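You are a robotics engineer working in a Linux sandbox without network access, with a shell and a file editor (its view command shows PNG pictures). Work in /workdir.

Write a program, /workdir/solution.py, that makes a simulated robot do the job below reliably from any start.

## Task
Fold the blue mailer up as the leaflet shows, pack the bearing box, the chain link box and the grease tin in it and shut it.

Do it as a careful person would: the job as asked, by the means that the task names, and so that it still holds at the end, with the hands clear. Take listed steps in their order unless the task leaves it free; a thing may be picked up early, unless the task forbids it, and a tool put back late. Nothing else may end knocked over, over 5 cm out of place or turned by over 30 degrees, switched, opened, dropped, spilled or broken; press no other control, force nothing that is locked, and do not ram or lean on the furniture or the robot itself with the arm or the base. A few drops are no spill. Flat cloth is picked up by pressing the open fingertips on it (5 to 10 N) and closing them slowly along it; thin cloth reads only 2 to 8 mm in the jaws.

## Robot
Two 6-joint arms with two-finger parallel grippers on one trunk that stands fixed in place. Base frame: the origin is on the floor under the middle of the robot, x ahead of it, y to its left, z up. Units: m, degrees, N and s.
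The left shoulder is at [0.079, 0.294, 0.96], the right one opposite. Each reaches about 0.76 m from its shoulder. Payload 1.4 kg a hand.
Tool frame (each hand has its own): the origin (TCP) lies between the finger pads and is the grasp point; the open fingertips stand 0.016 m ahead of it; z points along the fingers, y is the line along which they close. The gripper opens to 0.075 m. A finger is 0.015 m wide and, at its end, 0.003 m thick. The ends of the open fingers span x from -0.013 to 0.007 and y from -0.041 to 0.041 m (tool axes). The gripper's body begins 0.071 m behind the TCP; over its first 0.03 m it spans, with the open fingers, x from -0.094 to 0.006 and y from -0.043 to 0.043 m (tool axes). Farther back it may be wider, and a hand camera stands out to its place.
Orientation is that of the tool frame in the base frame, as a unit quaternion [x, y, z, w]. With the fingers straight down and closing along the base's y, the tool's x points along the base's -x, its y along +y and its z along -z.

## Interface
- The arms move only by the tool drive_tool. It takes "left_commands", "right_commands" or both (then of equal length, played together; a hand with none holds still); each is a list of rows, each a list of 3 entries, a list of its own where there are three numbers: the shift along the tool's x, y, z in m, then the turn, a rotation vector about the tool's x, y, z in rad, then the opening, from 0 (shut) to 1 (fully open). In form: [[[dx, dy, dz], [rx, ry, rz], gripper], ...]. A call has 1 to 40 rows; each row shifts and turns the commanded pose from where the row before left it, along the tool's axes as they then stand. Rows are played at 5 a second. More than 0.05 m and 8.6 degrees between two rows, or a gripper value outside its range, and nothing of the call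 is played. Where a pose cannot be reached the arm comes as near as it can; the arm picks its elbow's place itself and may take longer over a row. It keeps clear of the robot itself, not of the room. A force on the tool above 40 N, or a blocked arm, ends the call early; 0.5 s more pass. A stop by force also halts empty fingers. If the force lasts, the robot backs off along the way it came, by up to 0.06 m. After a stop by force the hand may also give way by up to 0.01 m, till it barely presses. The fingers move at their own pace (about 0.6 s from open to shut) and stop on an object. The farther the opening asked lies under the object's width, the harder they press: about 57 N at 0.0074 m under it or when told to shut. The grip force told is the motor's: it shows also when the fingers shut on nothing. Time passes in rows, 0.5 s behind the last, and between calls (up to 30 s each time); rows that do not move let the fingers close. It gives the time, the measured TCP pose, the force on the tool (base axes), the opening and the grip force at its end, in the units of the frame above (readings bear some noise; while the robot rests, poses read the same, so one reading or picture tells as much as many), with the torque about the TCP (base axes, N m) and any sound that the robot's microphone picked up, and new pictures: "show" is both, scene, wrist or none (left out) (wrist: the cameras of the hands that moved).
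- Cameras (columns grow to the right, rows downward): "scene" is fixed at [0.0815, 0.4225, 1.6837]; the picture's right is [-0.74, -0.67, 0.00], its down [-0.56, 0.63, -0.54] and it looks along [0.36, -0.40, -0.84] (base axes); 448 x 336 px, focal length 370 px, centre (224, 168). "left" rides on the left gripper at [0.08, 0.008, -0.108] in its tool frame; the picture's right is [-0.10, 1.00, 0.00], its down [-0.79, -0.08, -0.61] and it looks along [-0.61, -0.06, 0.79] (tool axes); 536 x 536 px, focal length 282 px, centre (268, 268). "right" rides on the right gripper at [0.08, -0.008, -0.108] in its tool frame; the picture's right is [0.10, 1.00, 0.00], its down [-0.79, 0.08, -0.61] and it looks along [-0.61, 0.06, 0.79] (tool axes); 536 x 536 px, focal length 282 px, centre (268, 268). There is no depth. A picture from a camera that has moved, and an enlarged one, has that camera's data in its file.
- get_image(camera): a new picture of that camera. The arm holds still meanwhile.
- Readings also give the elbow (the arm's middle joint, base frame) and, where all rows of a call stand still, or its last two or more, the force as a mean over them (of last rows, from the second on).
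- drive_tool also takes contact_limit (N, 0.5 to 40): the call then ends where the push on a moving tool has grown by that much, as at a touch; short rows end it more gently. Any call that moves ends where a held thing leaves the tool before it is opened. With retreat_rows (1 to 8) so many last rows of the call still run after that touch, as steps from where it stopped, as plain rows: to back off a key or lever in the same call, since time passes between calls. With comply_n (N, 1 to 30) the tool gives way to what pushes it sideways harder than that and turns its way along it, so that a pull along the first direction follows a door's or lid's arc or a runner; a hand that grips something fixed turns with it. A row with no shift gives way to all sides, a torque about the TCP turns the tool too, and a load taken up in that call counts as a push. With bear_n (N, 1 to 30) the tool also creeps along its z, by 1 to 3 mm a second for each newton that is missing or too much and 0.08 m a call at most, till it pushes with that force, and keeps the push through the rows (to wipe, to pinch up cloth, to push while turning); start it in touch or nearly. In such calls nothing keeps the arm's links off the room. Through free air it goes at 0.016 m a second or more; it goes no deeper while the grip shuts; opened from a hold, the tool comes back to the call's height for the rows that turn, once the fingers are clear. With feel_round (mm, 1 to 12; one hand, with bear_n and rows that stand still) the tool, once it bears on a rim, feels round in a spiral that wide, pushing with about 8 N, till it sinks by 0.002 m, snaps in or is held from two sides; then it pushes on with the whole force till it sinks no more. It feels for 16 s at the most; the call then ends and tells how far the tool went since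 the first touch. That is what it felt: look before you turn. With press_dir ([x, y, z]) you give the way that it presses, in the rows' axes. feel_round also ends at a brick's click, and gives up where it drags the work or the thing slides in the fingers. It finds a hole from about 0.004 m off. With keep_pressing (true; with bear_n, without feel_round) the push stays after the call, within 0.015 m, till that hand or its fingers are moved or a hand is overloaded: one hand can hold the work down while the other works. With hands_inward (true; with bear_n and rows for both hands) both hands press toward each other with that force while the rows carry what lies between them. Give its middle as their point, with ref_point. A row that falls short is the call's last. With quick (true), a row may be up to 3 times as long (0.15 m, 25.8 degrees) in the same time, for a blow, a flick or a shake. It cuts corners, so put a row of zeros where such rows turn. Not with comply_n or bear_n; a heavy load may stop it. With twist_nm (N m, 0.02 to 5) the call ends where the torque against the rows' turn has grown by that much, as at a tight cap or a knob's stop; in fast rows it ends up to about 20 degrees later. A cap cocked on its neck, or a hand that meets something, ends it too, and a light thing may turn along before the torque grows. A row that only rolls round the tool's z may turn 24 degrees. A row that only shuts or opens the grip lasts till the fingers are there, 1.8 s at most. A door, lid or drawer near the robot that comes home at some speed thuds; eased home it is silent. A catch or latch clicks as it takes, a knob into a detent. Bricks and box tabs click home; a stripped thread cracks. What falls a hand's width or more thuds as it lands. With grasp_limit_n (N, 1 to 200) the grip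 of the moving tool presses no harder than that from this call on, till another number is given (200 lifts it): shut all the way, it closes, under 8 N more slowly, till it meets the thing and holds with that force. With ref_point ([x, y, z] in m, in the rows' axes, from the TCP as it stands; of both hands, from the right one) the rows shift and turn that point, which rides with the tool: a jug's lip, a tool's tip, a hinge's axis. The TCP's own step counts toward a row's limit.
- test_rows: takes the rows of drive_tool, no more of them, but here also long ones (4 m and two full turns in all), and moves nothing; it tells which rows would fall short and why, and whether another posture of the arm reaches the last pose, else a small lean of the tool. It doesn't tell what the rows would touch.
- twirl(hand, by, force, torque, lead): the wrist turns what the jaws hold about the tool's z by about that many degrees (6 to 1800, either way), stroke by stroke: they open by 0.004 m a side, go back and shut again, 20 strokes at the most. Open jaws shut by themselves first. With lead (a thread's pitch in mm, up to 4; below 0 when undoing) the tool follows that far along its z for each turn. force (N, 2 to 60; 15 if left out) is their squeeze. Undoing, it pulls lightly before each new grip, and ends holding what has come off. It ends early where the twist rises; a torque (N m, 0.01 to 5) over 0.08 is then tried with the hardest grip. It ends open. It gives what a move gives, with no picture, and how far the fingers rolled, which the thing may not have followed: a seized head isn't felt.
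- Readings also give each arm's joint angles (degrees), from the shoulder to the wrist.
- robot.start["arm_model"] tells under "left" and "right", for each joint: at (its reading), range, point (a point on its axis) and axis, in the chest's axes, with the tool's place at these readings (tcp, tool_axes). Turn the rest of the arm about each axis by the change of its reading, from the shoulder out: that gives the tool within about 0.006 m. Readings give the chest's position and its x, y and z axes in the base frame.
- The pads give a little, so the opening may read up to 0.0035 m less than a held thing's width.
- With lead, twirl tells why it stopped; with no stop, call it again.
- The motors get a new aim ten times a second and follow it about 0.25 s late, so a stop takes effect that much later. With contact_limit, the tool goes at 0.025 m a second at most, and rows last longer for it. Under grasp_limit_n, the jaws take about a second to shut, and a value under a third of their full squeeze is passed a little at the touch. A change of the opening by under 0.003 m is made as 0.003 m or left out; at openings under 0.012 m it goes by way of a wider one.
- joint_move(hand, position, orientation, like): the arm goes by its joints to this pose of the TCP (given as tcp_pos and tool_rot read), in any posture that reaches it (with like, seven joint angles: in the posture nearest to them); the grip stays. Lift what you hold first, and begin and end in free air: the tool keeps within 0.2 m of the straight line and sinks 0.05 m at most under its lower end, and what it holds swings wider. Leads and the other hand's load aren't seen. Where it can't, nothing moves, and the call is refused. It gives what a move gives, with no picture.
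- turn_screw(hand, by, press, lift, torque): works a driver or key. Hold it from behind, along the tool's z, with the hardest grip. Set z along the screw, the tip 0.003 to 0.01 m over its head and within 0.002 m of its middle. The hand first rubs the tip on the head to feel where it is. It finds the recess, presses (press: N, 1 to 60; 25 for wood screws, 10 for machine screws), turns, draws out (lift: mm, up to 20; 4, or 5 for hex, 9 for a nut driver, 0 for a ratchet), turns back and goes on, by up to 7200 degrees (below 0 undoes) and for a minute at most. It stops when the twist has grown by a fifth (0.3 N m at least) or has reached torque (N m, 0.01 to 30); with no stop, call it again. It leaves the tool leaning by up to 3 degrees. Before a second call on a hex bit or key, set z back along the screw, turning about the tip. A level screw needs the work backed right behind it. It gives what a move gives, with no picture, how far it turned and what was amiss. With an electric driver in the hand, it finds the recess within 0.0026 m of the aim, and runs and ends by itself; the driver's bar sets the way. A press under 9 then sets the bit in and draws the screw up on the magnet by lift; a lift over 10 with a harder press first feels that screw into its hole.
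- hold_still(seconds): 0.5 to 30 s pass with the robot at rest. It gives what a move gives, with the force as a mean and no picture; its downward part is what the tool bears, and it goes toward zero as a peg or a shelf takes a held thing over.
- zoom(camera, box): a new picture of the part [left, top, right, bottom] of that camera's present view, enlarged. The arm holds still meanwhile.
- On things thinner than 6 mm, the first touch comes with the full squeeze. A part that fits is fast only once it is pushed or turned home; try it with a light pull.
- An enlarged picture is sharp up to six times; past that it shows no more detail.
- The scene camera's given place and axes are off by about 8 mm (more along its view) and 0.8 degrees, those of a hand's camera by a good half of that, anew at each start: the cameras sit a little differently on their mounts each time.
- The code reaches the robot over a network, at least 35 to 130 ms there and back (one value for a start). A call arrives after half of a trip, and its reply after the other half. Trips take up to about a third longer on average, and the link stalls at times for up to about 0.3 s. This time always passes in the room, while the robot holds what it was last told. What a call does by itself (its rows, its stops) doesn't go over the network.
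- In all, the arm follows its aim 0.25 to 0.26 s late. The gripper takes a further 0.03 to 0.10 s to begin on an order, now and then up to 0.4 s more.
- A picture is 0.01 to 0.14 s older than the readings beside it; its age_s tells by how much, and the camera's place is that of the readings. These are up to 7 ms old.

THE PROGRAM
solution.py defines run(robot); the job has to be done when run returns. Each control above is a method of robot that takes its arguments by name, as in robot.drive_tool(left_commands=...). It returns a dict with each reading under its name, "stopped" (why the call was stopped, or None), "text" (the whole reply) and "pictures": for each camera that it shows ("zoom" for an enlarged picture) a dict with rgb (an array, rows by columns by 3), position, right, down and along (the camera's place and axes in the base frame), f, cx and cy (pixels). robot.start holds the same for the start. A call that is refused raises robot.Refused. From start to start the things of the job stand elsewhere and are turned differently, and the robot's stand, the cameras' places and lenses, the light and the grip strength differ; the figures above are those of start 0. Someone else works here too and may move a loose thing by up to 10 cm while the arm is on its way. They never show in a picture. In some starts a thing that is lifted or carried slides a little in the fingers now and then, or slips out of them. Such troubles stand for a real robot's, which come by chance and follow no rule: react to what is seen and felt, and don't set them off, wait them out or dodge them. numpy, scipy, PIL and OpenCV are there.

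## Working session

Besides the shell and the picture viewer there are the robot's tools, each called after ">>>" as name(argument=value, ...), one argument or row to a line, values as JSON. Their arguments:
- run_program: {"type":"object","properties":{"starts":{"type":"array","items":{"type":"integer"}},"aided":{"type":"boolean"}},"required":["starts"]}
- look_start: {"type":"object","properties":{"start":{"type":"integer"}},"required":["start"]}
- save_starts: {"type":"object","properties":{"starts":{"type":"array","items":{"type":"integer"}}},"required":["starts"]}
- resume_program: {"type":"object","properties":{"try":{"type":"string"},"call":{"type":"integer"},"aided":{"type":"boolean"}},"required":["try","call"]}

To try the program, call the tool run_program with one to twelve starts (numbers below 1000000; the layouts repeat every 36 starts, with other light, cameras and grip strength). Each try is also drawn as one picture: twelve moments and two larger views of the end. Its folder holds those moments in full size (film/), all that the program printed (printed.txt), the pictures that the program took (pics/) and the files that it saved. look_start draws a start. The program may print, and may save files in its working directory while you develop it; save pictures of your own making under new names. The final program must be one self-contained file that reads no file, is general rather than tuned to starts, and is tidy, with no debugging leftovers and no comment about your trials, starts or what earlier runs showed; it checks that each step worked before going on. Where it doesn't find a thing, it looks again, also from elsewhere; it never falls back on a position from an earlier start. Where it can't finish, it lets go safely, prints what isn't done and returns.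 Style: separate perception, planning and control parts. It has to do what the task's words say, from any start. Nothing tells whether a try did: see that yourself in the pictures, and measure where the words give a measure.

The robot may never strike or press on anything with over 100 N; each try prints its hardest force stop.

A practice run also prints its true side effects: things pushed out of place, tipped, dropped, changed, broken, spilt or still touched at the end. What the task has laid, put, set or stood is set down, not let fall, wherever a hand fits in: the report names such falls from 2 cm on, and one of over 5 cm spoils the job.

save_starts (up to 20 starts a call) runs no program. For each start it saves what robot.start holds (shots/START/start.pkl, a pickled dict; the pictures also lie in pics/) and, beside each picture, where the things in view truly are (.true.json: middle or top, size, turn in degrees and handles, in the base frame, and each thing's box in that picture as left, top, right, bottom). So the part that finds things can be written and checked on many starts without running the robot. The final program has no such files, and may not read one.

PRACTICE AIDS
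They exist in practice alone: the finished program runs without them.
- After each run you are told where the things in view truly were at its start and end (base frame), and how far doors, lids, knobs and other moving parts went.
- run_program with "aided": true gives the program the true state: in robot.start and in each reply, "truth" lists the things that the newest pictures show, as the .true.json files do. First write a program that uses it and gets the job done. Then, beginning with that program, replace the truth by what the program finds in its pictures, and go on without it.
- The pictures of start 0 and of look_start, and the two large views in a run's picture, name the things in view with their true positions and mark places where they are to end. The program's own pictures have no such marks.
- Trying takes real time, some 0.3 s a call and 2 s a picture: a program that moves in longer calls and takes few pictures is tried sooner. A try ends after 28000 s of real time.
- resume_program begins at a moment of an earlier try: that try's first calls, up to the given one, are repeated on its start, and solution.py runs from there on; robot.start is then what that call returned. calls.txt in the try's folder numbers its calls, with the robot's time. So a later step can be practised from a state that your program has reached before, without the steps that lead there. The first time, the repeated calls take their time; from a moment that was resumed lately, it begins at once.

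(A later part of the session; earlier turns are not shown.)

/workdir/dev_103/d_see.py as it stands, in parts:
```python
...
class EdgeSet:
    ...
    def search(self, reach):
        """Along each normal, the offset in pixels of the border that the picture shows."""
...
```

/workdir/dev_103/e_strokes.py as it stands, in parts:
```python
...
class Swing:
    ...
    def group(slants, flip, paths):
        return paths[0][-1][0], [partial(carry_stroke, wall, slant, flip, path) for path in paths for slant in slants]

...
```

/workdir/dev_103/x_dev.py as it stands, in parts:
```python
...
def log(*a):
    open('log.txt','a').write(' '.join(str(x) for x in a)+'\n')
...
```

```bash
cd /workdir; cat dev/e_strokes.py
```

```text
# =============================================================================
# Planning: what the hands do
# =============================================================================

TIP = np.array([0, 0, 0.016])
SHOULDERS = {"left": np.array([0.06, 0.3, 0.96]), "right": np.array([0.06, -0.3, 0.96])}
PARKED = {"left": np.radians([-35, 0, 95, 80, 90, 0]), "right": np.radians([0, 5, 90, 83, 90, 0])}
UPRIGHT = 87.5          # of the front and the back wall: past 91 degrees they are in the inner walls' way


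def bench_place(x, y, yaw):
    return Pose([x, y, BENCH + CARD], turn(EZ, yaw))


# Where the mailer has to stand for the arms to reach each of its parts.
WALL_PLACES = {"back": bench_place(0.375, 0.25, 14), "front": bench_place(0.435, 0.248, -5)}
EAR_PLACES = dict.fromkeys([("back", 1), ("front", 1), ("front", -1)], bench_place(0.368, 0.248, 4)) | {
    ("back", -1): bench_place(0.41, 0.243, -26)}
SIDE_PLACE = bench_place(0.382, 0.237, 1)


def on_bench(place, room, margin=0.066):
    """The place, or as much farther from the robot as keeps it this far from the bench's edge."""
    return place.shifted(max(0.0, room.front + margin - place.p[0]) * EX)


def places_around(place):
    changes = [(0, 0, 0), (1, 0, 0), (-1, 0, 0), (0, 1, 0), (0, -1, 0), (0, 0, 1), (0, 0, -1), *product((1, -1), repeat=3)]
    return [Pose(place.p + [0.015 * x, 0.015 * y, 0], turn(EZ, 7 * yaw) @ place.R) for x, y, yaw in changes]


def at(R, point, tool_point=TIP):
    """The tool pose that has this point of the tool at that place."""
    return Pose(np.asarray(point) - R @ tool_point, R)


def leaning(hand, point, lean, swing=0.0, roll=0.0):
    """Fingers down, rolled, then leant away from the shoulder or, by swing, to a side of that."""
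    return turn(EZ, heading(point - SHOULDERS[hand]) + swing) @ turn(EY, -lean) @ turn(EZ, roll) @ DOWN


def any_attitude(hand, point, chance):
    ahead, aside, roll = chance.uniform([-15, -35, -100], [55, 35, 100])
    swing = heading([ahead, aside])
    return leaning(hand, point, np.hypot(ahead, aside), swing, roll - swing)


def leading_corner(R, way=-EZ):
    """The point of the shut fingertips that, going this way, meets a face first."""
    return TIP + np.clip(8 * way @ R, -1, 1) * [0.0055, 0.0028, 0]


def survey_postures(model, hand, blank, count, chance):
    """Postures that look at the flat blank and together tell most about the arm's errors."""
    postures = []
    for _ in range(3000):
        point = blank.p + chance.uniform([-0.15, -0.2, 0.07], [0.12, 0.15, 0.18])
        R = any_attitude(hand, point, chance)
        camera, sight = Pose(point, R) @ model.mount.p, R @ unit([-0.33, 0, 0.9])
        if sight[2] > -0.65 or camera[2] < 0.86 or camera[0] < 0.24 or point[0] < 0.28 or point[1] < -0.03:
            continue
        if np.linalg.norm(camera + sight * (blank.p[2] - camera[2]) / sight[2] - blank @ [0.03, 0, 0]) > 0.11:
            continue
        q, miss = model.solve(Pose(point, R), model.chain.home, margin=np.radians(8))
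        if miss < 1e-4 and min(ROOM.clearance(arm_spheres(model, q, FULL_GAP)).min(), body_clearance(model.chain, q, FULL_GAP)) > 0.025:
            postures.append(q)
            if len(postures) == 50:
                break
    weights = np.diag([2000] * 3 + [300] * 3)
    lessons = [weights @ model.camera_jacobian(q, np.zeros(6)) * ArmModel.SPREAD for q in postures]
    known, chosen = np.eye(30), []
    for _ in range(min(count, len(postures))):
        k = int(np.argmax([np.linalg.slogdet(known + lesson.T @ lesson)[1] for lesson in lessons]))
        known += lessons[k].T @ lessons[k]
        lessons.pop(k)
        chosen.append(postures.pop(k))
    return sorted(chosen, key=lambda q: q[5])


def viewing_posture(model, view, hand, mailer, names, space, chance):
    """A posture from which this hand's camera tells most about the mailer's place and these creases."""
    target = np.mean([mailer.panels[name] @ PANELS[name].outline.mean(0) for name in [*names, "floor"]], 0)
    options = []
    for _ in range(300):
        R = any_attitude(hand, target, chance)
        camera = target - R @ unit([-0.6, 0, 0.8]) * chance.uniform(0.2, 0.33)
        q = find_posture(model, at(R, camera, model.mount.p))
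        if q is None or joint_margin(model, q) < 5:
            continue
        spheres = arm_spheres(model, q, 0.0)
        if space.clearance(spheres) < 0.02:
            continue
        there = view.taken_from(model.camera(q), np.vstack([spheres, space.other]))
        edges = EdgeSet(there, there.pose, mailer)
        rates = pixel_rates(mailer, names, edges.owners, edges.points, edges.slope) * np.r_[0.1, 0.1, [1] * (len(names) + 1)]
        options.append((np.trace(np.linalg.inv(rates.T @ rates + 10 * np.eye(len(names) + 3))), len(options), q))
        if len(options) == 14:
            break
    return min(options)[2] if options else None


def bracing(push, lift):
    return np.r_[-0.8 * push[:2], lift]


def drag_steps(pose, spot, force, start, goal):
    path = np.array([start.toward(goal, k) @ spot for k in np.linspace(0, 1, 7)])
    return [Step(pose.shifted(b - path[0]), force=force * (0.6 * (b - a) / (np.linalg.norm(b - a) + 2e-4) - EZ))
            for a, b in zip(path, path[1:])]


def floor_spots(side):
    return [(x, y * side) for y in (25, 40, 55) for x in (0, -8)]


def drag_spots(side, mailer):
    """Flat parts of the mailer, in mm, on which the hand of this side may press to slide it."""
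    if any(mailer.angles[name] > 10 for name in curled(side, 0, 0)):
        return floor_spots(side)[::-1]
    if mailer.angles["back"] < 20:
        return [(x, y * side) for x, y in ((20, 125), (0, 125), (40, 125), (0, 70))]
    return [(x, y * side) for x, y in ((0, 185), (20, 185), (38, 185), (30, 150))]


def press_stroke(hand, spot, attitude, mailer, force, gap=0.0, push=None, goal=None):
    """The fingertips press on a flat part of the mailer, to bear a push or to drag it to a goal."""
    point = mailer.pose @ spot
    R = leaning(hand, point, *attitude)
    down = at(R, point, leading_corner(R))
    parts = {"approach": [Step(down.shifted(0.05 * EZ), gap=gap), Step(down.shifted(0.008 * EZ))],
             "press": [Step(down, speed=0.02), Step(down, force=-force / 2 * EZ), Step(down, force=-force * EZ)]}
    if push is not None:
        parts["brace"] = [Step(down, force=bracing(push, -force))]
    if goal is not None:
        parts["drag"] = drag_steps(down, spot, force, mailer.pose, goal)
    parts["approach"][0].foot = min(point[0], ((goal or mailer.pose) @ spot)[0]) - gap / 2 * abs(R[0, 1]) - 0.028
    return Stroke(**parts)


def press_designs(hand, spots, gap=0.0, **more):
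    """With a gap, both fingertips have to touch, so the hand is not rolled."""
    attitudes = [(lean, swing, 0) for lean in (0, 15, 28, 40, 50) for swing in (0, -25, 25, -50, 50, -80, 80)]
    if not gap:
        attitudes += [(lean, swing, roll) for lean, swing, _ in attitudes if lean for roll in (-45, 45, -90, 90)]
    attitudes.sort(key=lambda a: a[0] + abs(a[1]) / 4 + abs(a[1] + a[2]) / 6)
    return [partial(press_stroke, hand, np.r_[spot, 0] * MM, attitude, gap=gap, **more)
            for spot in spots for attitude in attitudes]


def press_holds(hand, spots):
    """Ways to hold the mailer down by one of these spots: open fingers resist turning better than shut ones."""
    return lambda push: [press_designs(hand, spots, gap, force=14, push=push) for gap in (0.06, 0.0)]


class Swing:
    """Polar coordinates about a crease, at some distance along it."""

    def __init__(self, mailer, name, along=0.0):
        hinge, self.axis = mailer.crease(name)
        self.up = mailer.panels[PANELS[name].parent].R[:, 2]
        self.out = np.cross(self.up, self.axis)
        self.centre = hinge + along * self.axis

    def radial(self, angle):
        return np.cos(np.radians(angle)) * self.out + np.sin(np.radians(angle)) * self.up

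    def point(self, angle, radius, ahead=0.0):
        return self.centre + radius * self.radial(angle) + ahead * self.radial(angle + 90)


def pusher(way, lean, tilt, flip):
    """Orientation of shut fingers that push along a level way with their flat side, and
    their foremost corner. They point ahead by tilt, and sideways, off the robot, by lean."""
    side = np.cross(EZ, way)
    side *= np.sign(side @ [1, 0.3, 0])
    z = unit(side * np.sin(np.radians(lean)) - EZ * np.cos(np.radians(lean)) + way * np.tan(np.radians(tilt)))
    x = np.cross(way, z)
    R = tool_axes(z, x * np.sign(x @ side) * flip)
    return R, np.array([leading_corner(R)[0], 0.003 * np.sign(R[:, 1] @ way), TIP[2]])


def rest_angle(overbend):
    return 0.57 * (overbend - 10)


def spring_moment(name, angle, rest):
    """What it takes, in N m, to hold a flap at this angle that would rest at that one."""
    length = np.ptp(PANELS[name].outline @ PANELS[name].axis)
    return length * np.clip((angle - rest) / (10 + 0.75 * max(rest, 0)), 0, 1)


def lift_stroke(root, last, along, length, bow, top, pushes, lean, flip, mailer):
    """Takes a flap up off the bench by friction, the fingers pushing on its edge as they rise; once
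    it is steep they get behind it, and go on till its slope is top.

    root, last: its first and last crease; bow: by how much it bends beyond the first; pushes: the push at some slopes."""
    hinge = Swing(mailer, root, along)

    def step(slope, beyond, under, force=0.0, down=0.0, **more):
        R, corner = pusher(-hinge.out, lean, np.interp(slope, (20, 55), (-4, 10 + bow / 2)), flip)
        bowed = min(0.55 * slope, bow)
        bends = {last: bowed / 2, root: slope - bowed}
        point = Swing(mailer.bent(bends), last, along).point(bends[last], length + beyond)
        radial = unit(point - hinge.centre)
        return Step(at(R, point - under * (radial if slope > 90 else EZ), corner),
                    force=-force * radial - down * EZ, bends=bends, **more)

    def pushing(slope):
        under = np.interp(slope, (50, 80), (0.0015, 0.011))
        return step(slope, -0.004, under, np.interp(slope, *zip(*pushes)), speed=0.008 + min(slope, 90) / 1800)

    rest = rest_angle(top - bow)
    back = [step(slope, -0.004, 0.008) for slope in np.linspace(top, rest + bow / 2, 5)[1:]] + [step(rest + bow / 2 - 10, 0.014, 0)]
    return Stroke(
        handled=tuple(carried_by(root)),
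        approach=[step(0, 0.005, -0.04, gap=0.0), step(0, 0.005, -0.006)],
        touch=[step(0, 0.005, 0.002, speed=0.015)] + [step(0, 0.005, 0.0025, down=4)] * 3
        + [step(0, -0.004, 0.0025, 9, down=3, speed=0.01)] * 2 + [step(0, -0.004, 0.0025, 7.5, down=1.5)] * 2,
        work=[step(0, -0.004, 0.0015, 7, speed=0.002)]
        + [pushing(slope) for slope in (*range(3, 43, 3), *range(48, top + 1, 7))],
        leave=back + [Step(back[-1].pose.shifted(0.025 * EZ), bends={last: 0, root: rest})])


def ear_lifts(wall):
    ear, along = sided("ear_" + wall, 1), -0.005 if wall == "back" else 0.005
    return [partial(lift_stroke, ear, ear, along, 0.0525, 0, 111, ((40, 6), (75, 0)), 0, flip) for flip in (-1, 1)]


def curled(side, outer, roll):
    """The bends of a side wall whose inner half is rolled over by this angle."""
    return {sided("outer", side): outer, sided("inner", side): roll / 2}


def side_lifts(side, extra):
    """The push soon fades: a hard one would buckle the side at the wall's top instead of its foot."""
    pushes = (9, 6 + extra), (27, 2.5 + extra), (50, 2.5 + extra), (70, 0)
    return [[partial(lift_stroke, *curled(side, 0, 0), 0.0, 0.0608, 20, 104, pushes, lean, flip) for flip in (-1, 1)]
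            for lean in (0, 10, 18, 26)]


def ears_of(side):
    return sided("ear_front", side), sided("ear_back", side)


def side_panels(side):
    return tuple(sided(name, side) for name in ("outer", "top", "inner")) + ears_of(side)


def raise_side_stroke(side, tilt, lean, flip, mailer):
    """Shut fingers get under the edge of a side that stands off the bench, and raise it as one flap."""
    outer, inner = curled(side, 0, 0)
    wall, now, rolled = Swing(mailer, outer), mailer.angles[outer], 2 * mailer.angles[inner]
    R, corner = pusher(-wall.out, lean, tilt, flip)

    def edge(bends):
        return Swing(mailer.bent(bends), inner).point(bends[inner], 0.0608, -CARD / 2)

    def step(angle, roll, behind=0.0, force=0.0, down=0.0, **more):
        bends, slope = curled(side, angle, roll), angle + roll
        depth = np.interp(slope, (55, 90), (min(0.011, height - 0.001), 0.02))
        point = edge(bends) - depth * wall.radial(max(slope, 100 - tilt)) + behind * wall.out
        return Step(at(R, point, corner), force=-force * wall.out - down * EZ, bends=bends, **more)

    height, roll = edge(curled(side, now, rolled))[2] - BENCH, max(rolled, 16)
    down, start, clear = 2 * (height < 0.012), step(now, rolled, 0.013), step(42, rolled, 0.014)
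    return Stroke(
        handled=side_panels(side),
        approach=[Step(start.pose.shifted(0.04 * EZ), gap=0.0), Step(start.pose.shifted(0.006 * EZ))],
        touch=[step(now, rolled, 0.013, down=down, speed=0.015)] * 3 + [step(now, rolled, 0, 2.5, speed=0.015)] * 2,
        work=[step(angle, min(roll, rolled + angle - now), force=np.interp(angle, (0, 20, 45), (2.5, 1.5, 1)), speed=0.015 + angle / 2000)
              for angle in np.linspace(now, 84, 16)],
        leave=[step(84 - 42 * k, roll + k * (rolled - roll)) for k in np.linspace(0.2, 1, 5)]
        + [clear, Step(clear.pose.shifted(0.04 * EZ))])


def side_raises(side):
    return [[partial(raise_side_stroke, side, 28, lean, flip) for flip in (-1, 1)] for lean in (0, 10, 18, 26)]


def roll_stroke(side, along, lean, flip, mailer):
    """Astride the half raised side, one finger backs the outer wall while the other rolls the inner one over the
    ears and down. A hard pinch sets the creases; a light one then lets the tabs sink into their slots."""
    outer, inner = sided("outer", side), sided("inner", side)
    wall, drawn = Swing(mailer, outer, side * along), {"back": 88.5, "front": UPRIGHT}

    def astride(angle, roll, radius, tilt, gap, behind=0.0, **more):
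        """The outer fingertip is behind the outer wall, at this radius."""
        R, corner = pusher(-wall.out, lean, tilt, flip)
        corner[1] = -np.sign(corner[1]) * gap / 2
        return Step(at(R, wall.point(angle, radius, -CARD / 2 - behind), corner), gap=gap,
                    bends=curled(side, angle, roll) | drawn, **more)

    def sweeping(angle, roll, behind=0.0, force=0.0):
        """The inner fingertip is on the back of the inner wall; the hand opens as the wall turns over."""
        tilt, gap, reach = (np.interp(angle + roll, (60, 120, 150, 180), values)
                            for values in ((30, 30, 36, 44), (20, 30, 46, 46), (38, 28, 28, 28)))
        R, corner = pusher(-wall.out, lean, tilt, flip)
        corner[1] = np.sign(corner[1]) * (gap / 2 + 2) * MM
        bends = curled(side, angle, roll) | drawn
        point = Swing(mailer.bent(bends), inner, side * along).point(roll / 2, reach * MM, -CARD / 2 - behind)
< truncated lines 301-309 >
...np.clip(90 - now, 20, 48)
        approach = [astride(now, rolled, radius, tilt, 0.04, 0.006) for radius in (0.09, 0.052)]
        sweep = [astride(now + k * (90 - now), roll, 0.052, tilt + k * (20 - tilt), 0.04, force=-1.5 * wall.out)
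                 for k in np.linspace(0, 1, 7)] + upright((0, 44, 12, 40))
    else:
        roll, start, bowed = 90, sweeping(now, rolled, 0.02), max(rolled, 20)
        approach = [Step(start.pose.shifted(0.015 * wall.out + 0.03 * EZ), gap=start.gap, bends=start.bends), start]
        sweep = [sweeping(angle, bowed, force=1.2) for angle in np.linspace(now, 90, 6)]
        sweep += [sweeping(90, r, force=np.interp(r, (20, 42, 90), (1.5, 3.5, 2.5))) for r in np.linspace(bowed, roll, 8)[1:]]
        sweep += upright((0, 50, 35, 44), (0, 48, 25, 41))
    pinched, ironed = (astride(90, 180, radius, 0, 0.01) for radius in (0.025, 0.01))
    pinch = [pinched] + [Step(pinched.pose, gap=0.0)] * 12
    stroke = Stroke(
        handled=side_panels(side), approach=approach, sweep=sweep,
        lower=upright((115, 45, 10, 37), (135, 36, 3, 36), (150, 25, 0, 36)),
        pinch=pinch, reopen=upright((150, 25, 0, 36)) * 4, nip=pinch,
        iron=[Step(pinched.pose, force=-force * EZ) for force in (4, 9, 13, 17)]
        + [Step(ironed.pose, force=-20 * EZ, speed=0.008)] * 2,
        relax=[Step(ironed.pose, force=-force * EZ) for force in (13, 7, 2)],
        leave=[Step(ironed.pose, gap=gap * MM) for gap in (13, 13, 13, 18, 24, 30, 30)]
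        + [Step(ironed.pose.shifted(0.075 * EZ), bends=ironed.bends)])
    stroke.grips = {"pinch": 50} | dict.fromkeys(("nip", "iron", "relax"), 12)
    return stroke


def side_rolls(side):
    ways = [(18, 23), (22, 20), (14, 26), (18, 26), (10, 32), (14, 30), (18, 20), (10, 26), (22, 16), (10, 38),
            (22, 26), (22, 30), (26, 26)]
    return [partial(roll_stroke, side, -ahead * MM, lean, flip) for flip in (-1, 1) for ahead, lean in ways]


def draw_stroke(wall, side, lean, flip, mailer):
    """The jaws take a wall's folded ear lightly and draw it down, which stands the wall upright."""
    ear, inward = sided("ear_" + wall, side), -side * mailer.pose.R[:, 1]
    spot = np.array([(HALF_DEPTH + 0.021) * (1 if wall == "back" else -1), side * 0.1259, 0])
    path = [(mailer.pose.inverse() @ mailer.bent({wall: angle, ear: 90}).panels[ear] @ spot)[::2] / MM
            for angle in np.linspace(mailer.angles[wall], 93, 4)]

    def step(ahead, height, gap=0, out=-3, tilt=0, down=0, **more):
        """Lengths in mm; out: how far the outer fingertip is off the plane of the folded ears."""
        R, corner = pusher(inward, lean, tilt, flip)
        point = mailer.pose @ (np.array([ahead, side * (89.9 + out), height]) * MM)
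        return Step(at(R, point, TIP - np.sign(corner[1]) * gap / 2 * MM * EY), gap=gap * MM, force=-down * EZ, **more)

    (ahead, height), last = path[0], path[-1]
    stroke = Stroke(
        handled=(*ears_of(side), sided("outer", side)),
        approach=[step(ahead, 78, 32, 24, 10), step(ahead, height, 32, 8 + 0.25 * height, 10)],
        grasp=[step(ahead, height, 12, 5)] + [step(ahead, height, out=0)] * 12,
        work=[step(*point, down=down, speed=0.01) for point, down in zip(path, (2, 3, 4, 5))] + [step(*last, down=6)] * 2,
        release=[step(*last, down=3), step(*last)] + [step(*last, 14, 5)] * 5,
        leave=[step(last[0], 78, 24, 12, bends={wall: 87})])
    stroke.grips = {"grasp": 8, "work": 8, "release": 8}
    return stroke


def ear_draws(wall, side):
    return [[partial(draw_stroke, wall, side, lean, flip) for lean in (27, 31, 23, 35) for flip in (-1, 1)]]


def splayed(wall, angle):
    """The bends of a wall that is pushed to this angle: beyond 137 degrees, the sides force its ears back."""
    return {wall: angle} | {sided("ear_" + wall, side): -2.7 * (angle - 137) for side in (1, -1) if angle > 137}


def sprung_back(wall, top):
    return {name: np.sign(angle) * rest_angle(abs(angle)) for name, angle in splayed(wall, top).items()}


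def carry_stroke(wall, slant, flip, path, mailer):
    """Pinches the wall's left ear and turns the wall by it, there and back to where it will rest.

    path: the ear's angle for some angles of the wall, from the lowest to the highest."""
    ear, outward = sided("ear_" + wall, 1), 1 if wall == "back" else -1
    now, ear_now, top = mailer.angles[wall], mailer.angles[ear], path[-1][0]
    spot = np.array([outward * (HALF_DEPTH + 0.034 + slant * 0.00022), 0.128, -CARD / 2])
    grip = Pose(spot, tool_axes(turn(EZ, -outward * slant) @ -EY, flip * outward * EX))

    def held(angle, ear_angle=None, **more):
        bends = {wall: angle, ear: np.interp(angle, *zip(*path)) if ear_angle is None else ear_angle}
        return Step(mailer.bent(bends).panels[ear] @ grip, bends=bends, **more)

    def bearing(angle):
        return held(angle, force=-np.interp(angle, (100, 140, 158), (2, 4, 12)) * EZ)

    def off(step, distance):
        return step.pose.shifted(distance * mailer.bent(step.bends).panels[ear].R[:, 1])

    lowest = np.clip(path[0][0], now, now + 10)
    rest = np.clip(rest_angle(top), lowest, 88)
    first, start, last = held(lowest), held(now, ear_now), held(rest)
    start.pose.R = first.pose.R
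    gap = 0.018 + 0.0007 * (abs(first.bends[ear] - ear_now) + lowest - now)
    angles = np.linspace(lowest, top, 2 + int(top - lowest) // 8)[1:]
    ears = [ear for _, ear in path]
    ear_rest = rest_angle(last.bends[ear]) - 3 if min(ears) < 0 else max(ear_now, rest_angle(max(ears)))
    return Stroke(
        handled=(ear,),
        approach=[Step(off(start, 0.052), gap=gap), Step(off(start, 0.038))],
        grasp=[Step(start.pose), Step(first.pose, gap=0.006, bends=first.bends), Step(first.pose, gap=0.0)],
        work=[bearing(a) for a in (*angles, *[top] * (20 if top > 140 else 0))],
        back=[bearing(a) for a in angles[-2::-1] if a > rest + 3] + [last],
        release=[Step(last.pose, gap=0.024)] * 3,
        leave=[Step(off(last, 0.015) @ Pose(-0.03 * EZ), bends=sprung_back(wall, top) | {wall: rest, ear: ear_rest})])


def carry_plans(wall, overbend):
    """Groups of ways to turn a wall by its ear, those that take it farthest first, with how far."""
    def group(slants, flip, paths):
        return paths[0][-1][0], [partial(carry_stroke, wall, slant, flip, path) for path in paths for slant in slants]

    if wall == "front":
        return [group((41, 37, 45), 1, [((0, ear), (60, 28), (85, 0), (105, -18), (120, -25)) for ear in (35, 48)])]
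    over = (75, 25), (90, 8), (110, -12), (130, -25), (146, -38), (overbend, splayed(wall, overbend)["ear_back_left"])
    return [group((39, 42, 36, 46), 1, [((low, ear), *over) for low in (46, 52) for ear in (32, 38, 26)]),
            group((36, 32, 28), -1, [((30, ear), (60, 65), (top, 60)) for top in (95, 88) for ear in (60, 70, 80)]),
            group((0, -5, -10), -1, [((0, ear), (20, 80), (top, 80)) for top in (62, 55) for ear in (50, 60, 70)])]


def tip_over_stroke(along, force, tilt, flip, mailer):
    """Gets behind the edge of the front wall, which stands off the bench, and pushes it over with this force."""
    swing, now, top, reached = Swing(mailer, "front", along), mailer.angles["front"], 168, 152
    R, corner = pusher(-swing.out, 0, tilt, flip)

    def step(angle, beyond=0.0, pushes=False):
        under_edge = swing.point(min(angle, 90), WALL) + beyond * swing.out - 0.013 * EZ
        point = under_edge if angle < 90 else swing.point(angle, WALL - 0.013, -CARD / 2)
        push = pushes * np.interp(angle, (0, 140, top), (0, 2.5, force))
        return Step(at(R, point, corner), force=push * swing.radial(angle + 90), bends=splayed("front", min(angle, reached)))

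    first, clear = step(now, 0.014), step(72, 0.006)
    return Stroke(
        approach=[Step(first.pose.shifted(0.04 * EZ), gap=0.0), first],
        work=[step(a, pushes=True) for a in (*np.linspace(now, 140, 2 + int(140 - now) // 9), *range(144, top, 4), *[top] * 16)],
        leave=[step(a, pushes=a > 150) for a in np.linspace(top, 80, 9)[1:]]
        + [clear, Step(clear.pose.shifted(0.035 * EZ), bends=sprung_back("front", reached))])


def tip_over_plans(force):
    return [[partial(tip_over_stroke, along, force, tilt, flip) for tilt in (8, 16) for flip in (1, -1)]
            for along in (-0.03, 0.02)]


def push_stroke(name, along, radius, top, lever, early, first, last, mailer, give=0.0):
    """Pushes a flap round with the fingertips, and lets it spring back.

    lever: no part of the fingers may touch it nearer to its crease than this;
    early: how much sooner than their tips the fingers may meet it farther out;
    first and last: the tool's orientations at the two ends of the push, in the mailer's frame;
    give: how far the panel that bears the flap yields to a first push; the hand keeps ahead by as much."""
    swing, now = Swing(mailer, name, along), mailer.angles[name]
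    rest = max(now, rest_angle(top))
    extent = (PANELS[name].outline - PANELS[name].hinge) @ PANELS[name].axis - along
    give *= np.interp(now, (10, 70), (1, 0))

    def step(angle, behind=0.0, force=0.0):
        R = mailer.pose.R @ Pose(R=first).toward(Pose(R=last), np.clip((angle - now) / (top - now), 0, 1)).R
        way = swing.radial(angle + 90)
        step = Step(at(R, swing.point(angle, radius, -CARD / 2 - behind), leading_corner(R, way)),
                    force=force * way, bends={name: angle if force or behind > 0.01 else max(angle, rest)})
        centres, radii = step.pose @ HAND_SPHERES[:, :3] - swing.centre, HAND_SPHERES[:, 3]
        out, height = centres @ swing.radial(angle), centres @ swing.axis
        facing = (out > 0) & (out < radius + 0.012) & (height > extent.min() - radii / 2) & (height < extent.max() + radii / 2)
        ahead = 0.004 if behind else np.interp(angle, (now, now + 60), (early, 0.004))
        allowed = np.where(out < lever, 0.0, ahead) - behind / 2
        step.fits = not np.any(facing & (centres @ way + radii + CARD / 2 > allowed))
        if force:
            step.pose = step.pose.shifted(np.interp(angle, (now, min(now + 20, 100), 105, 150), (0, give, give, 0)) * swing.up)
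        return step

    start, clear = step(now, 0.009 + early), step(rest - 5, 0.008)
    angles = [*np.linspace(now, top, 2 + int(top - now) // 12), *[top] * 4]
    return Stroke(
        handled=(name,),
        approach=[Step(start.pose @ Pose(-0.055 * EZ), gap=0.0), start],
        work=[step(a, force=0.3 + 0.85 * spring_moment(name, a, now) / radius) for a in angles],
        leave=[step(a) for a in np.linspace(top, rest, 6)[1:]] + [clear, Step(clear.pose @ Pose(-0.06 * EZ))])


ATTITUDES = [turn(EZ, bearing) @ turn(EY, -lean) @ turn(EZ, roll) @ DOWN
             for lean, bearings in ((0, 1), (15, 6), (30, 12), (42, 16), (54, 18))
             for bearing in np.arange(bearings) * 360 / bearings for roll in range(0, 360, 30)]


def steered_designs(design, model, mailer, space_at):
    """Fills in the two orientations of a design: pairs, near to each other, that suit its two ends."""
    firsts, lasts = [], []
    for R in ATTITUDES:
        stroke = design(R, R, mailer)
        work = stroke.parts["work"]
        for suited, steps in ((firsts, [work[0], *stroke.parts["approach"]]), (lasts, work[-1:])):
            end = Stroke(stroke.handled, end=steps)
            end.rate(model, space_at, 3.0)
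            if end.merit > 3.0:
                suited.append((min(end.merit, 16), R, end.postures[0]))
    pairs = sorted(product(firsts, lasts), key=lambda pair: (
        6 * np.abs(pair[0][2] - pair[1][2]).sum() - min(pair[0][0], pair[1][0])))
    return [partial(design, first[1], last[1]) for first, last in pairs[:80]]


def seat_stroke(side, force, along, lean, tilt, flip, mailer):
    """The shut fingertips press on the top of the rolled side wall, which sends its tabs home."""
    wall = Swing(mailer, sided("outer", side), side * along)
    R, corner = pusher(-wall.out, lean, tilt, flip)
    top = at(R, wall.point(90, 0.0645, 0.004), corner * [1, -tilt / 20, 1])
    return Stroke(
        handled=side_panels(side),
        approach=[Step(top.shifted(0.025 * EZ), gap=0.0), Step(top.shifted(0.008 * EZ))],
        work=[Step(top, speed=0.02)] + [Step(top, force=-k * force * EZ) for k in (0.2, 0.4, 0.6, 0.8, 1, 1, 1)],
        leave=[Step(top, force=-force / 2 * EZ), Step(top), Step(top.shifted(0.025 * EZ))])


def slide_steps(pose, start, goal):
    """The steps of a hand that holds the mailer and slides it from start to goal."""
    return [Step(start.toward(goal, k) @ start.inverse() @ pose, force=-2 * EZ) for k in np.linspace(0, 1, 6)[1:]]


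def clasp_stroke(name, along, lean, flip, mailer, force, push=None, goal=None):
    """The jaws take the front wall or a finished side wall and keep it upright,
    to bear a push or to slide the mailer to a goal."""
    wall, (upright, ahead) = Swing(mailer, name, along), (UPRIGHT, 0) if name == "front" else (90, 0.0033)
    R, corner = pusher(-wall.out, lean, 90 - upright, flip)
    above, astride, pose = (at(R, wall.point(angle, radius, ahead), corner * [1, 0, 1]) for angle, radius in (
        (mailer.angles[name], 0.081), (mailer.angles[name], 0.04), (upright, 0.036)))
    parts = {"approach": [Step(above, gap=0.032), Step(astride)],
             "press": [Step(pose, gap=0.0, bends={name: upright})] * 9 + [Step(pose, force=-force * k * EZ) for k in (0.5, 1)]}
    if push is not None:
        parts["brace"] = [Step(pose, force=bracing(push, -force))]
        parts["approach"][0].foot = wall.centre[0]
    if goal is not None:
        parts["slide"] = slide_steps(pose, mailer.pose, goal)
    stroke = Stroke(("front",) if name == "front" else side_panels(int(np.sign(PANELS[name].hinge[1]))), **parts)
    stroke.grips, stroke.clasps = {"press": 25 if name == "front" else 12}, True
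    return stroke


def side_clasps(side, push=None, **more):
    return [[partial(clasp_stroke, sided("outer", side), side * along, lean, flip, push=push, **more)
             for along in (-0.01, -0.022) for lean in (26, 34, 18, 42) for flip in (-1, 1)]]


def front_clasps(side, push=None, **more):
    return [[partial(clasp_stroke, "front", side * along, -side * lean, flip, push=push, **more)
             for along in (0.035, 0.05) for lean in (15, 25, 5, 35) for flip in (-1, 1)]]


def corner_clasps(side, push):
    """Holds of the front wall, so near its end that the other hand has room to roll the far side wall."""
    return [[partial(clasp_stroke, "front", side * along * MM, -side * lean, side, force=14, push=push)
             for along, lean in ((65, 34), (68, 32), (72, 30), (65, 38), (72, 34), (60, 36))]]


def seat_designs(side, force):
    return [partial(seat_stroke, side, force, along, lean, tilt, flip)
            for tilt in (0, 10, 20) for along in (-0.005, -0.018) for lean in (18, 26, 34) for flip in (-1, 1)]
```

```bash
cd /workdir; cat > tmp/s06.py <<'E'
import re,glob,sys
for f in sorted(glob.glob('runs/09[3-9]_start*/log.txt')+glob.glob('runs/10*_start*/log.txt')):
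    t=open(f).read()
    for st,w in (('s06','wingR'),('s03','wingL')):
        m=re.search(r'STAGE %s.*?(?=STAGE|\Z)'%st,t,re.S)
        if not m: continue
        s=m.group(0)
        pl=re.findall(r'plan . push (.*)',s)
        ws=[int(x) for x in re.findall(r'#\d+ [^\n]*?%s=(-?\d+)'%w,'\n'.join(l for l in s.split('\n') if l.strip().startswith('#')))]
        if st=='s06' or ws: print(f[5:-8],st,pl[-1][15:] if pl else None,ws)
E
python3 tmp/s06.py; ls runs/107_start120/ runs/107_start120/pics | head -30
```

```text
093_start27 s06 0.012 0.044 166 0.03 0.004 z[-0.2 0.4 -0.9] z[ 0.6 0.5 -0.6] m7  []
093_start28 s06 0.012 0.044 166 0.03 0.004 z[-0.1 0.8 -0.6] z[ 0.6 0.5 -0.6] m9  []
093_start29 s06 0.012 0.044 166 0.03 0.004 z[-0.2 0.4 -0.9] z[ 0.6 0.5 -0.6] m8  []
094_start30 s06 0.012 0.044 166 0.03 0.004 z[-0.2 0.4 -0.9] z[ 0.6 0.5 -0.6] m8  []
094_start31 s06 0.012 0.044 166 0.03 0.004 z[-0.2 0.4 -0.9] z[ 0.6 0.5 -0.6] m8  []
094_start32 s06 0.012 0.044 166 0.03 0.007 z[ 0  0.7 -0.7] z[ 0.6 0.5 -0.6] m14  []
094_start33 s06 0.012 0.044 166 0.03 0.004 z[-0.2 0.4 -0.9] z[ 0.6 0.5 -0.6] m8  []
094_start34 s06 0.012 0.044 166 0.03 0.004 z[-0.2 0.4 -0.9] z[ 0.6 0.5 -0.6] m7  []
094_start35 s06 0.012 0.044 166 0.03 0.004 z[ 0  0.5 -0.9] z[ 0  0.7 -0.7] m13  [70, 35]
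095_start38 s06 0.012 0.044 166 0.03 0.004 z[-0.2 0.4 -0.9] z[ 0.6 0.5 -0.6] m8  []
095_start42 s06 0.012 0.044 166 0.03 0.004 z[-0.2 0.4 -0.9] z[ 0.6 0.5 -0.6] m5  []
095_start49 s06 0.012 0.044 166 0.03 0.007 z[ 0  0.7 -0.7] z[ 0.6 0.5 -0.6] m11  []
095_start51 s06 0.012 0.044 166 0.03 0.004 z[-0.1 0.8 -0.6] z[ 0.6 0.5 -0.6] m12  []
095_start56 s06 0.012 0.044 166 0.03 0.004 z[-0.1 0.8 -0.6] z[ 0.6 0.5 -0.6] m11  []
095_start64 s06 0.012 0.044 166 0.03 0.004 z[-0.2 0.4 -0.9] z[ 0.6 0.5 -0.6] m7  []
095_start67 s06 0.012 0.044 166 0.03 0.004 z[-0.1 0.8 -0.6] z[ 0.6 0.5 -0.6] m11  []
095_start71 s06 0.012 0.044 166 0.03 0.004 z[-0.1 0.8 -0.6] z[ 0.6 0.5 -0.6] m9  []
097_start72 s06 0.012 0.044 166 0.03 0.004 z[-0.1 0.8 -0.6] z[ 0.6 0.5 -0.6] m11  []
097_start73 s06 0.012 0.044 166 0.03 0.004 z[-0.2 0.4 -0.9] z[ 0.6 0.5 -0.6] m8  []
097_start75 s06 0.012 0.044 166 0.03 0.004 z[-0.2 0.4 -0.9] z[ 0.6 0.5 -0.6] m8  []
097_start76 s06 0.012 0.044 166 0.03 0.007 z[ 0  0.7 -0.7] z[ 0.6 0.5 -0.6] m14  []
097_start77 s06 0.012 0.044 166 0.03 0.004 z[-0.1 0.8 -0.6] z[ 0.6 0.5 -0.6] m12  []
097_start79 s06 0.012 0.044 166 0.03 0.004 z[-0.1 0.8 -0.6] z[ 0.6 0.5 -0.6] m12  []
097_start80 s06 0.012 0.044 166 0.03 0.004 z[-0.2 0.4 -0.9] z[ 0.6 0.5 -0.6] m7  []
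097_start81 s06 0.012 0.044 166 0.03 0.004 z[-0.1 0.8 -0.6] z[ 0.6 0.5 -0.6] m12  []
097_start82 s06 0.012 0.044 166 0.03 0.004 z[-0.2 0.4 -0.9] z[ 0.6 0.5 -0.6] m8  []
097_start83 s06 0.012 0.044 166 0.03 0.004 z[-0.3 0.6 -0.7] z[ 0.6 0.5 -0.6] m5  []
097_start84 s06 0.012 0.044 166 0.03 0.004 z[-0.2 0.4 -0.9] z[ 0.6 0.5 -0.6] m9  []
097_start86 s06 0.012 0.044 166 0.03 0.004 z[-0.1 0.8 -0.6] z[ 0.6 0.5 -0.6] m13  []
101_start101 s06 0.012 0.044 166 0.03 0.004 z[-0.1 0.8 -0.6] z[ 0.6 0.5 -0.6] m13  []
101_start89 s06 0.012 0.044 166 0.03 0.004 z[-0.2 0.4 -0.9] z[ 0.6 0.5 -0.6] m8  [63, 32]
101_start90 s06 0.012 0.044 166 0.03 0.004 z[-0.1 0.8 -0.6] z[ 0.6 0.5 -0.6] m12  []
101_start91 s06 0.012 0.044 166 0.03 0.004 z[-0.3 0.6 -0.7] z[ 0.6 0.5 -0.6] m8  []
101_start93 s06 0.012 0.044 166 0.03 0.004 z[-0.1 0.8 -0.6] z[ 0.6 0.5 -0.6] m13  []
101_start94 s06 0.012 0.044 166 0.03 0.004 z[-0.1 0.8 -0.6] z[ 0.6 0.5 -0.6] m13  []
101_start95 s06 0.012 0.044 166 0.03 0.004 z[-0.1 0.8 -0.6] z[ 0.6 0.5 -0.6] m12  []
101_start96 s06 0.012 0.044 166 0.03 0.004 z[-0.1 0.8 -0.6] z[ 0.6 0.5 -0.6] m13  []
101_start97 s06 0.012 0.044 166 0.03 0.004 z[-0.1 0.8 -0.6] z[ 0.6 0.5 -0.6] m12  []
101_start98 s06 0.012 0.044 166 0.03 0.004 z[-0.1 0.8 -0.6] z[ 0.6 0.5 -0.6] m12  []
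101_start99 s06 0.012 0.044 166 0.03 0.007 z[ 0  0.7 -0.7] z[ 0.6 0.5 -0.6] m14  []
107_start101 s06 0.012 0.044 166 0.03 0.004 z[-0.1 0.8 -0.6] z[ 0.6 0.5 -0.6] m12  []
107_start109 s06 0.012 0.044 166 0.03 0.004 z[-0.1 0.8 -0.6] z[ 0.6 0.5 -0.6] m11  []
107_start111 s06 0.012 0.044 166 0.03 0.007 z[-0.1 0.8 -0.6] z[ 0.6 0.5 -0.6] m13  []
107_start112 s06 0.012 0.044 166 0.03 0.004 z[-0.1 0.8 -0.6] z[ 0.6 0.5 -0.6] m12  []
107_start115 s06 0.012 0.044 166 0.03 0.007 z[-0.1 0.8 -0.6] z[ 0.6 0.5 -0.6] m12  []
107_start118 s06 0.012 0.044 166 0.03 0.007 z[ 0  0.7 -0.7] z[ 0.6 0.5 -0.6] m11  []
107_start120 s06 0.012 0.044 166 0.03 0.007 z[ 0  0.5 -0.9] z[ 0.6 0.5 -0.6] m12  [107, 51]
107_start124 s06 0.012 0.044 166 0.03 0.004 z[-0.1 0.8 -0.6] z[ 0.6 0.5 -0.6] m12  []
107_start131 s06 0.0 0.044 166 0.03 0.01 z[-0.3 0.6 -0.7] z[ 0.6 0.5 -0.6] m14  []
107_start134 s06 0.012 0.044 166 0.03 0.004 z[-0.1 0.8 -0.6] z[ 0.6 0.5 -0.6] m13  []
107_start88 s06 0.012 0.044 166 0.03 0.007 z[ 0  0.7 -0.7] z[ 0.6 0.5 -0.6] m12  []
107_start89 s06 0.012 0.044 166 0.03 0.004 z[-0.1 0.8 -0.6] z[ 0.6 0.5 -0.6] m13  []
runs/107_start120/:
calls.txt
film
film.png
log.txt
pics
printed.txt
s00.pkl
s01.pkl
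s02.pkl
s03.pkl
s04.pkl
s05.pkl
s06.pkl
s07.pkl
s08.pkl
s09.pkl
see052.pkl
see055.pkl
see058.pkl
see072.pkl
see085.pkl
see103.pkl
see113.pkl
see116.pkl
see120.pkl
see124.pkl
see130.pkl
see133.pkl
see142.pkl
```

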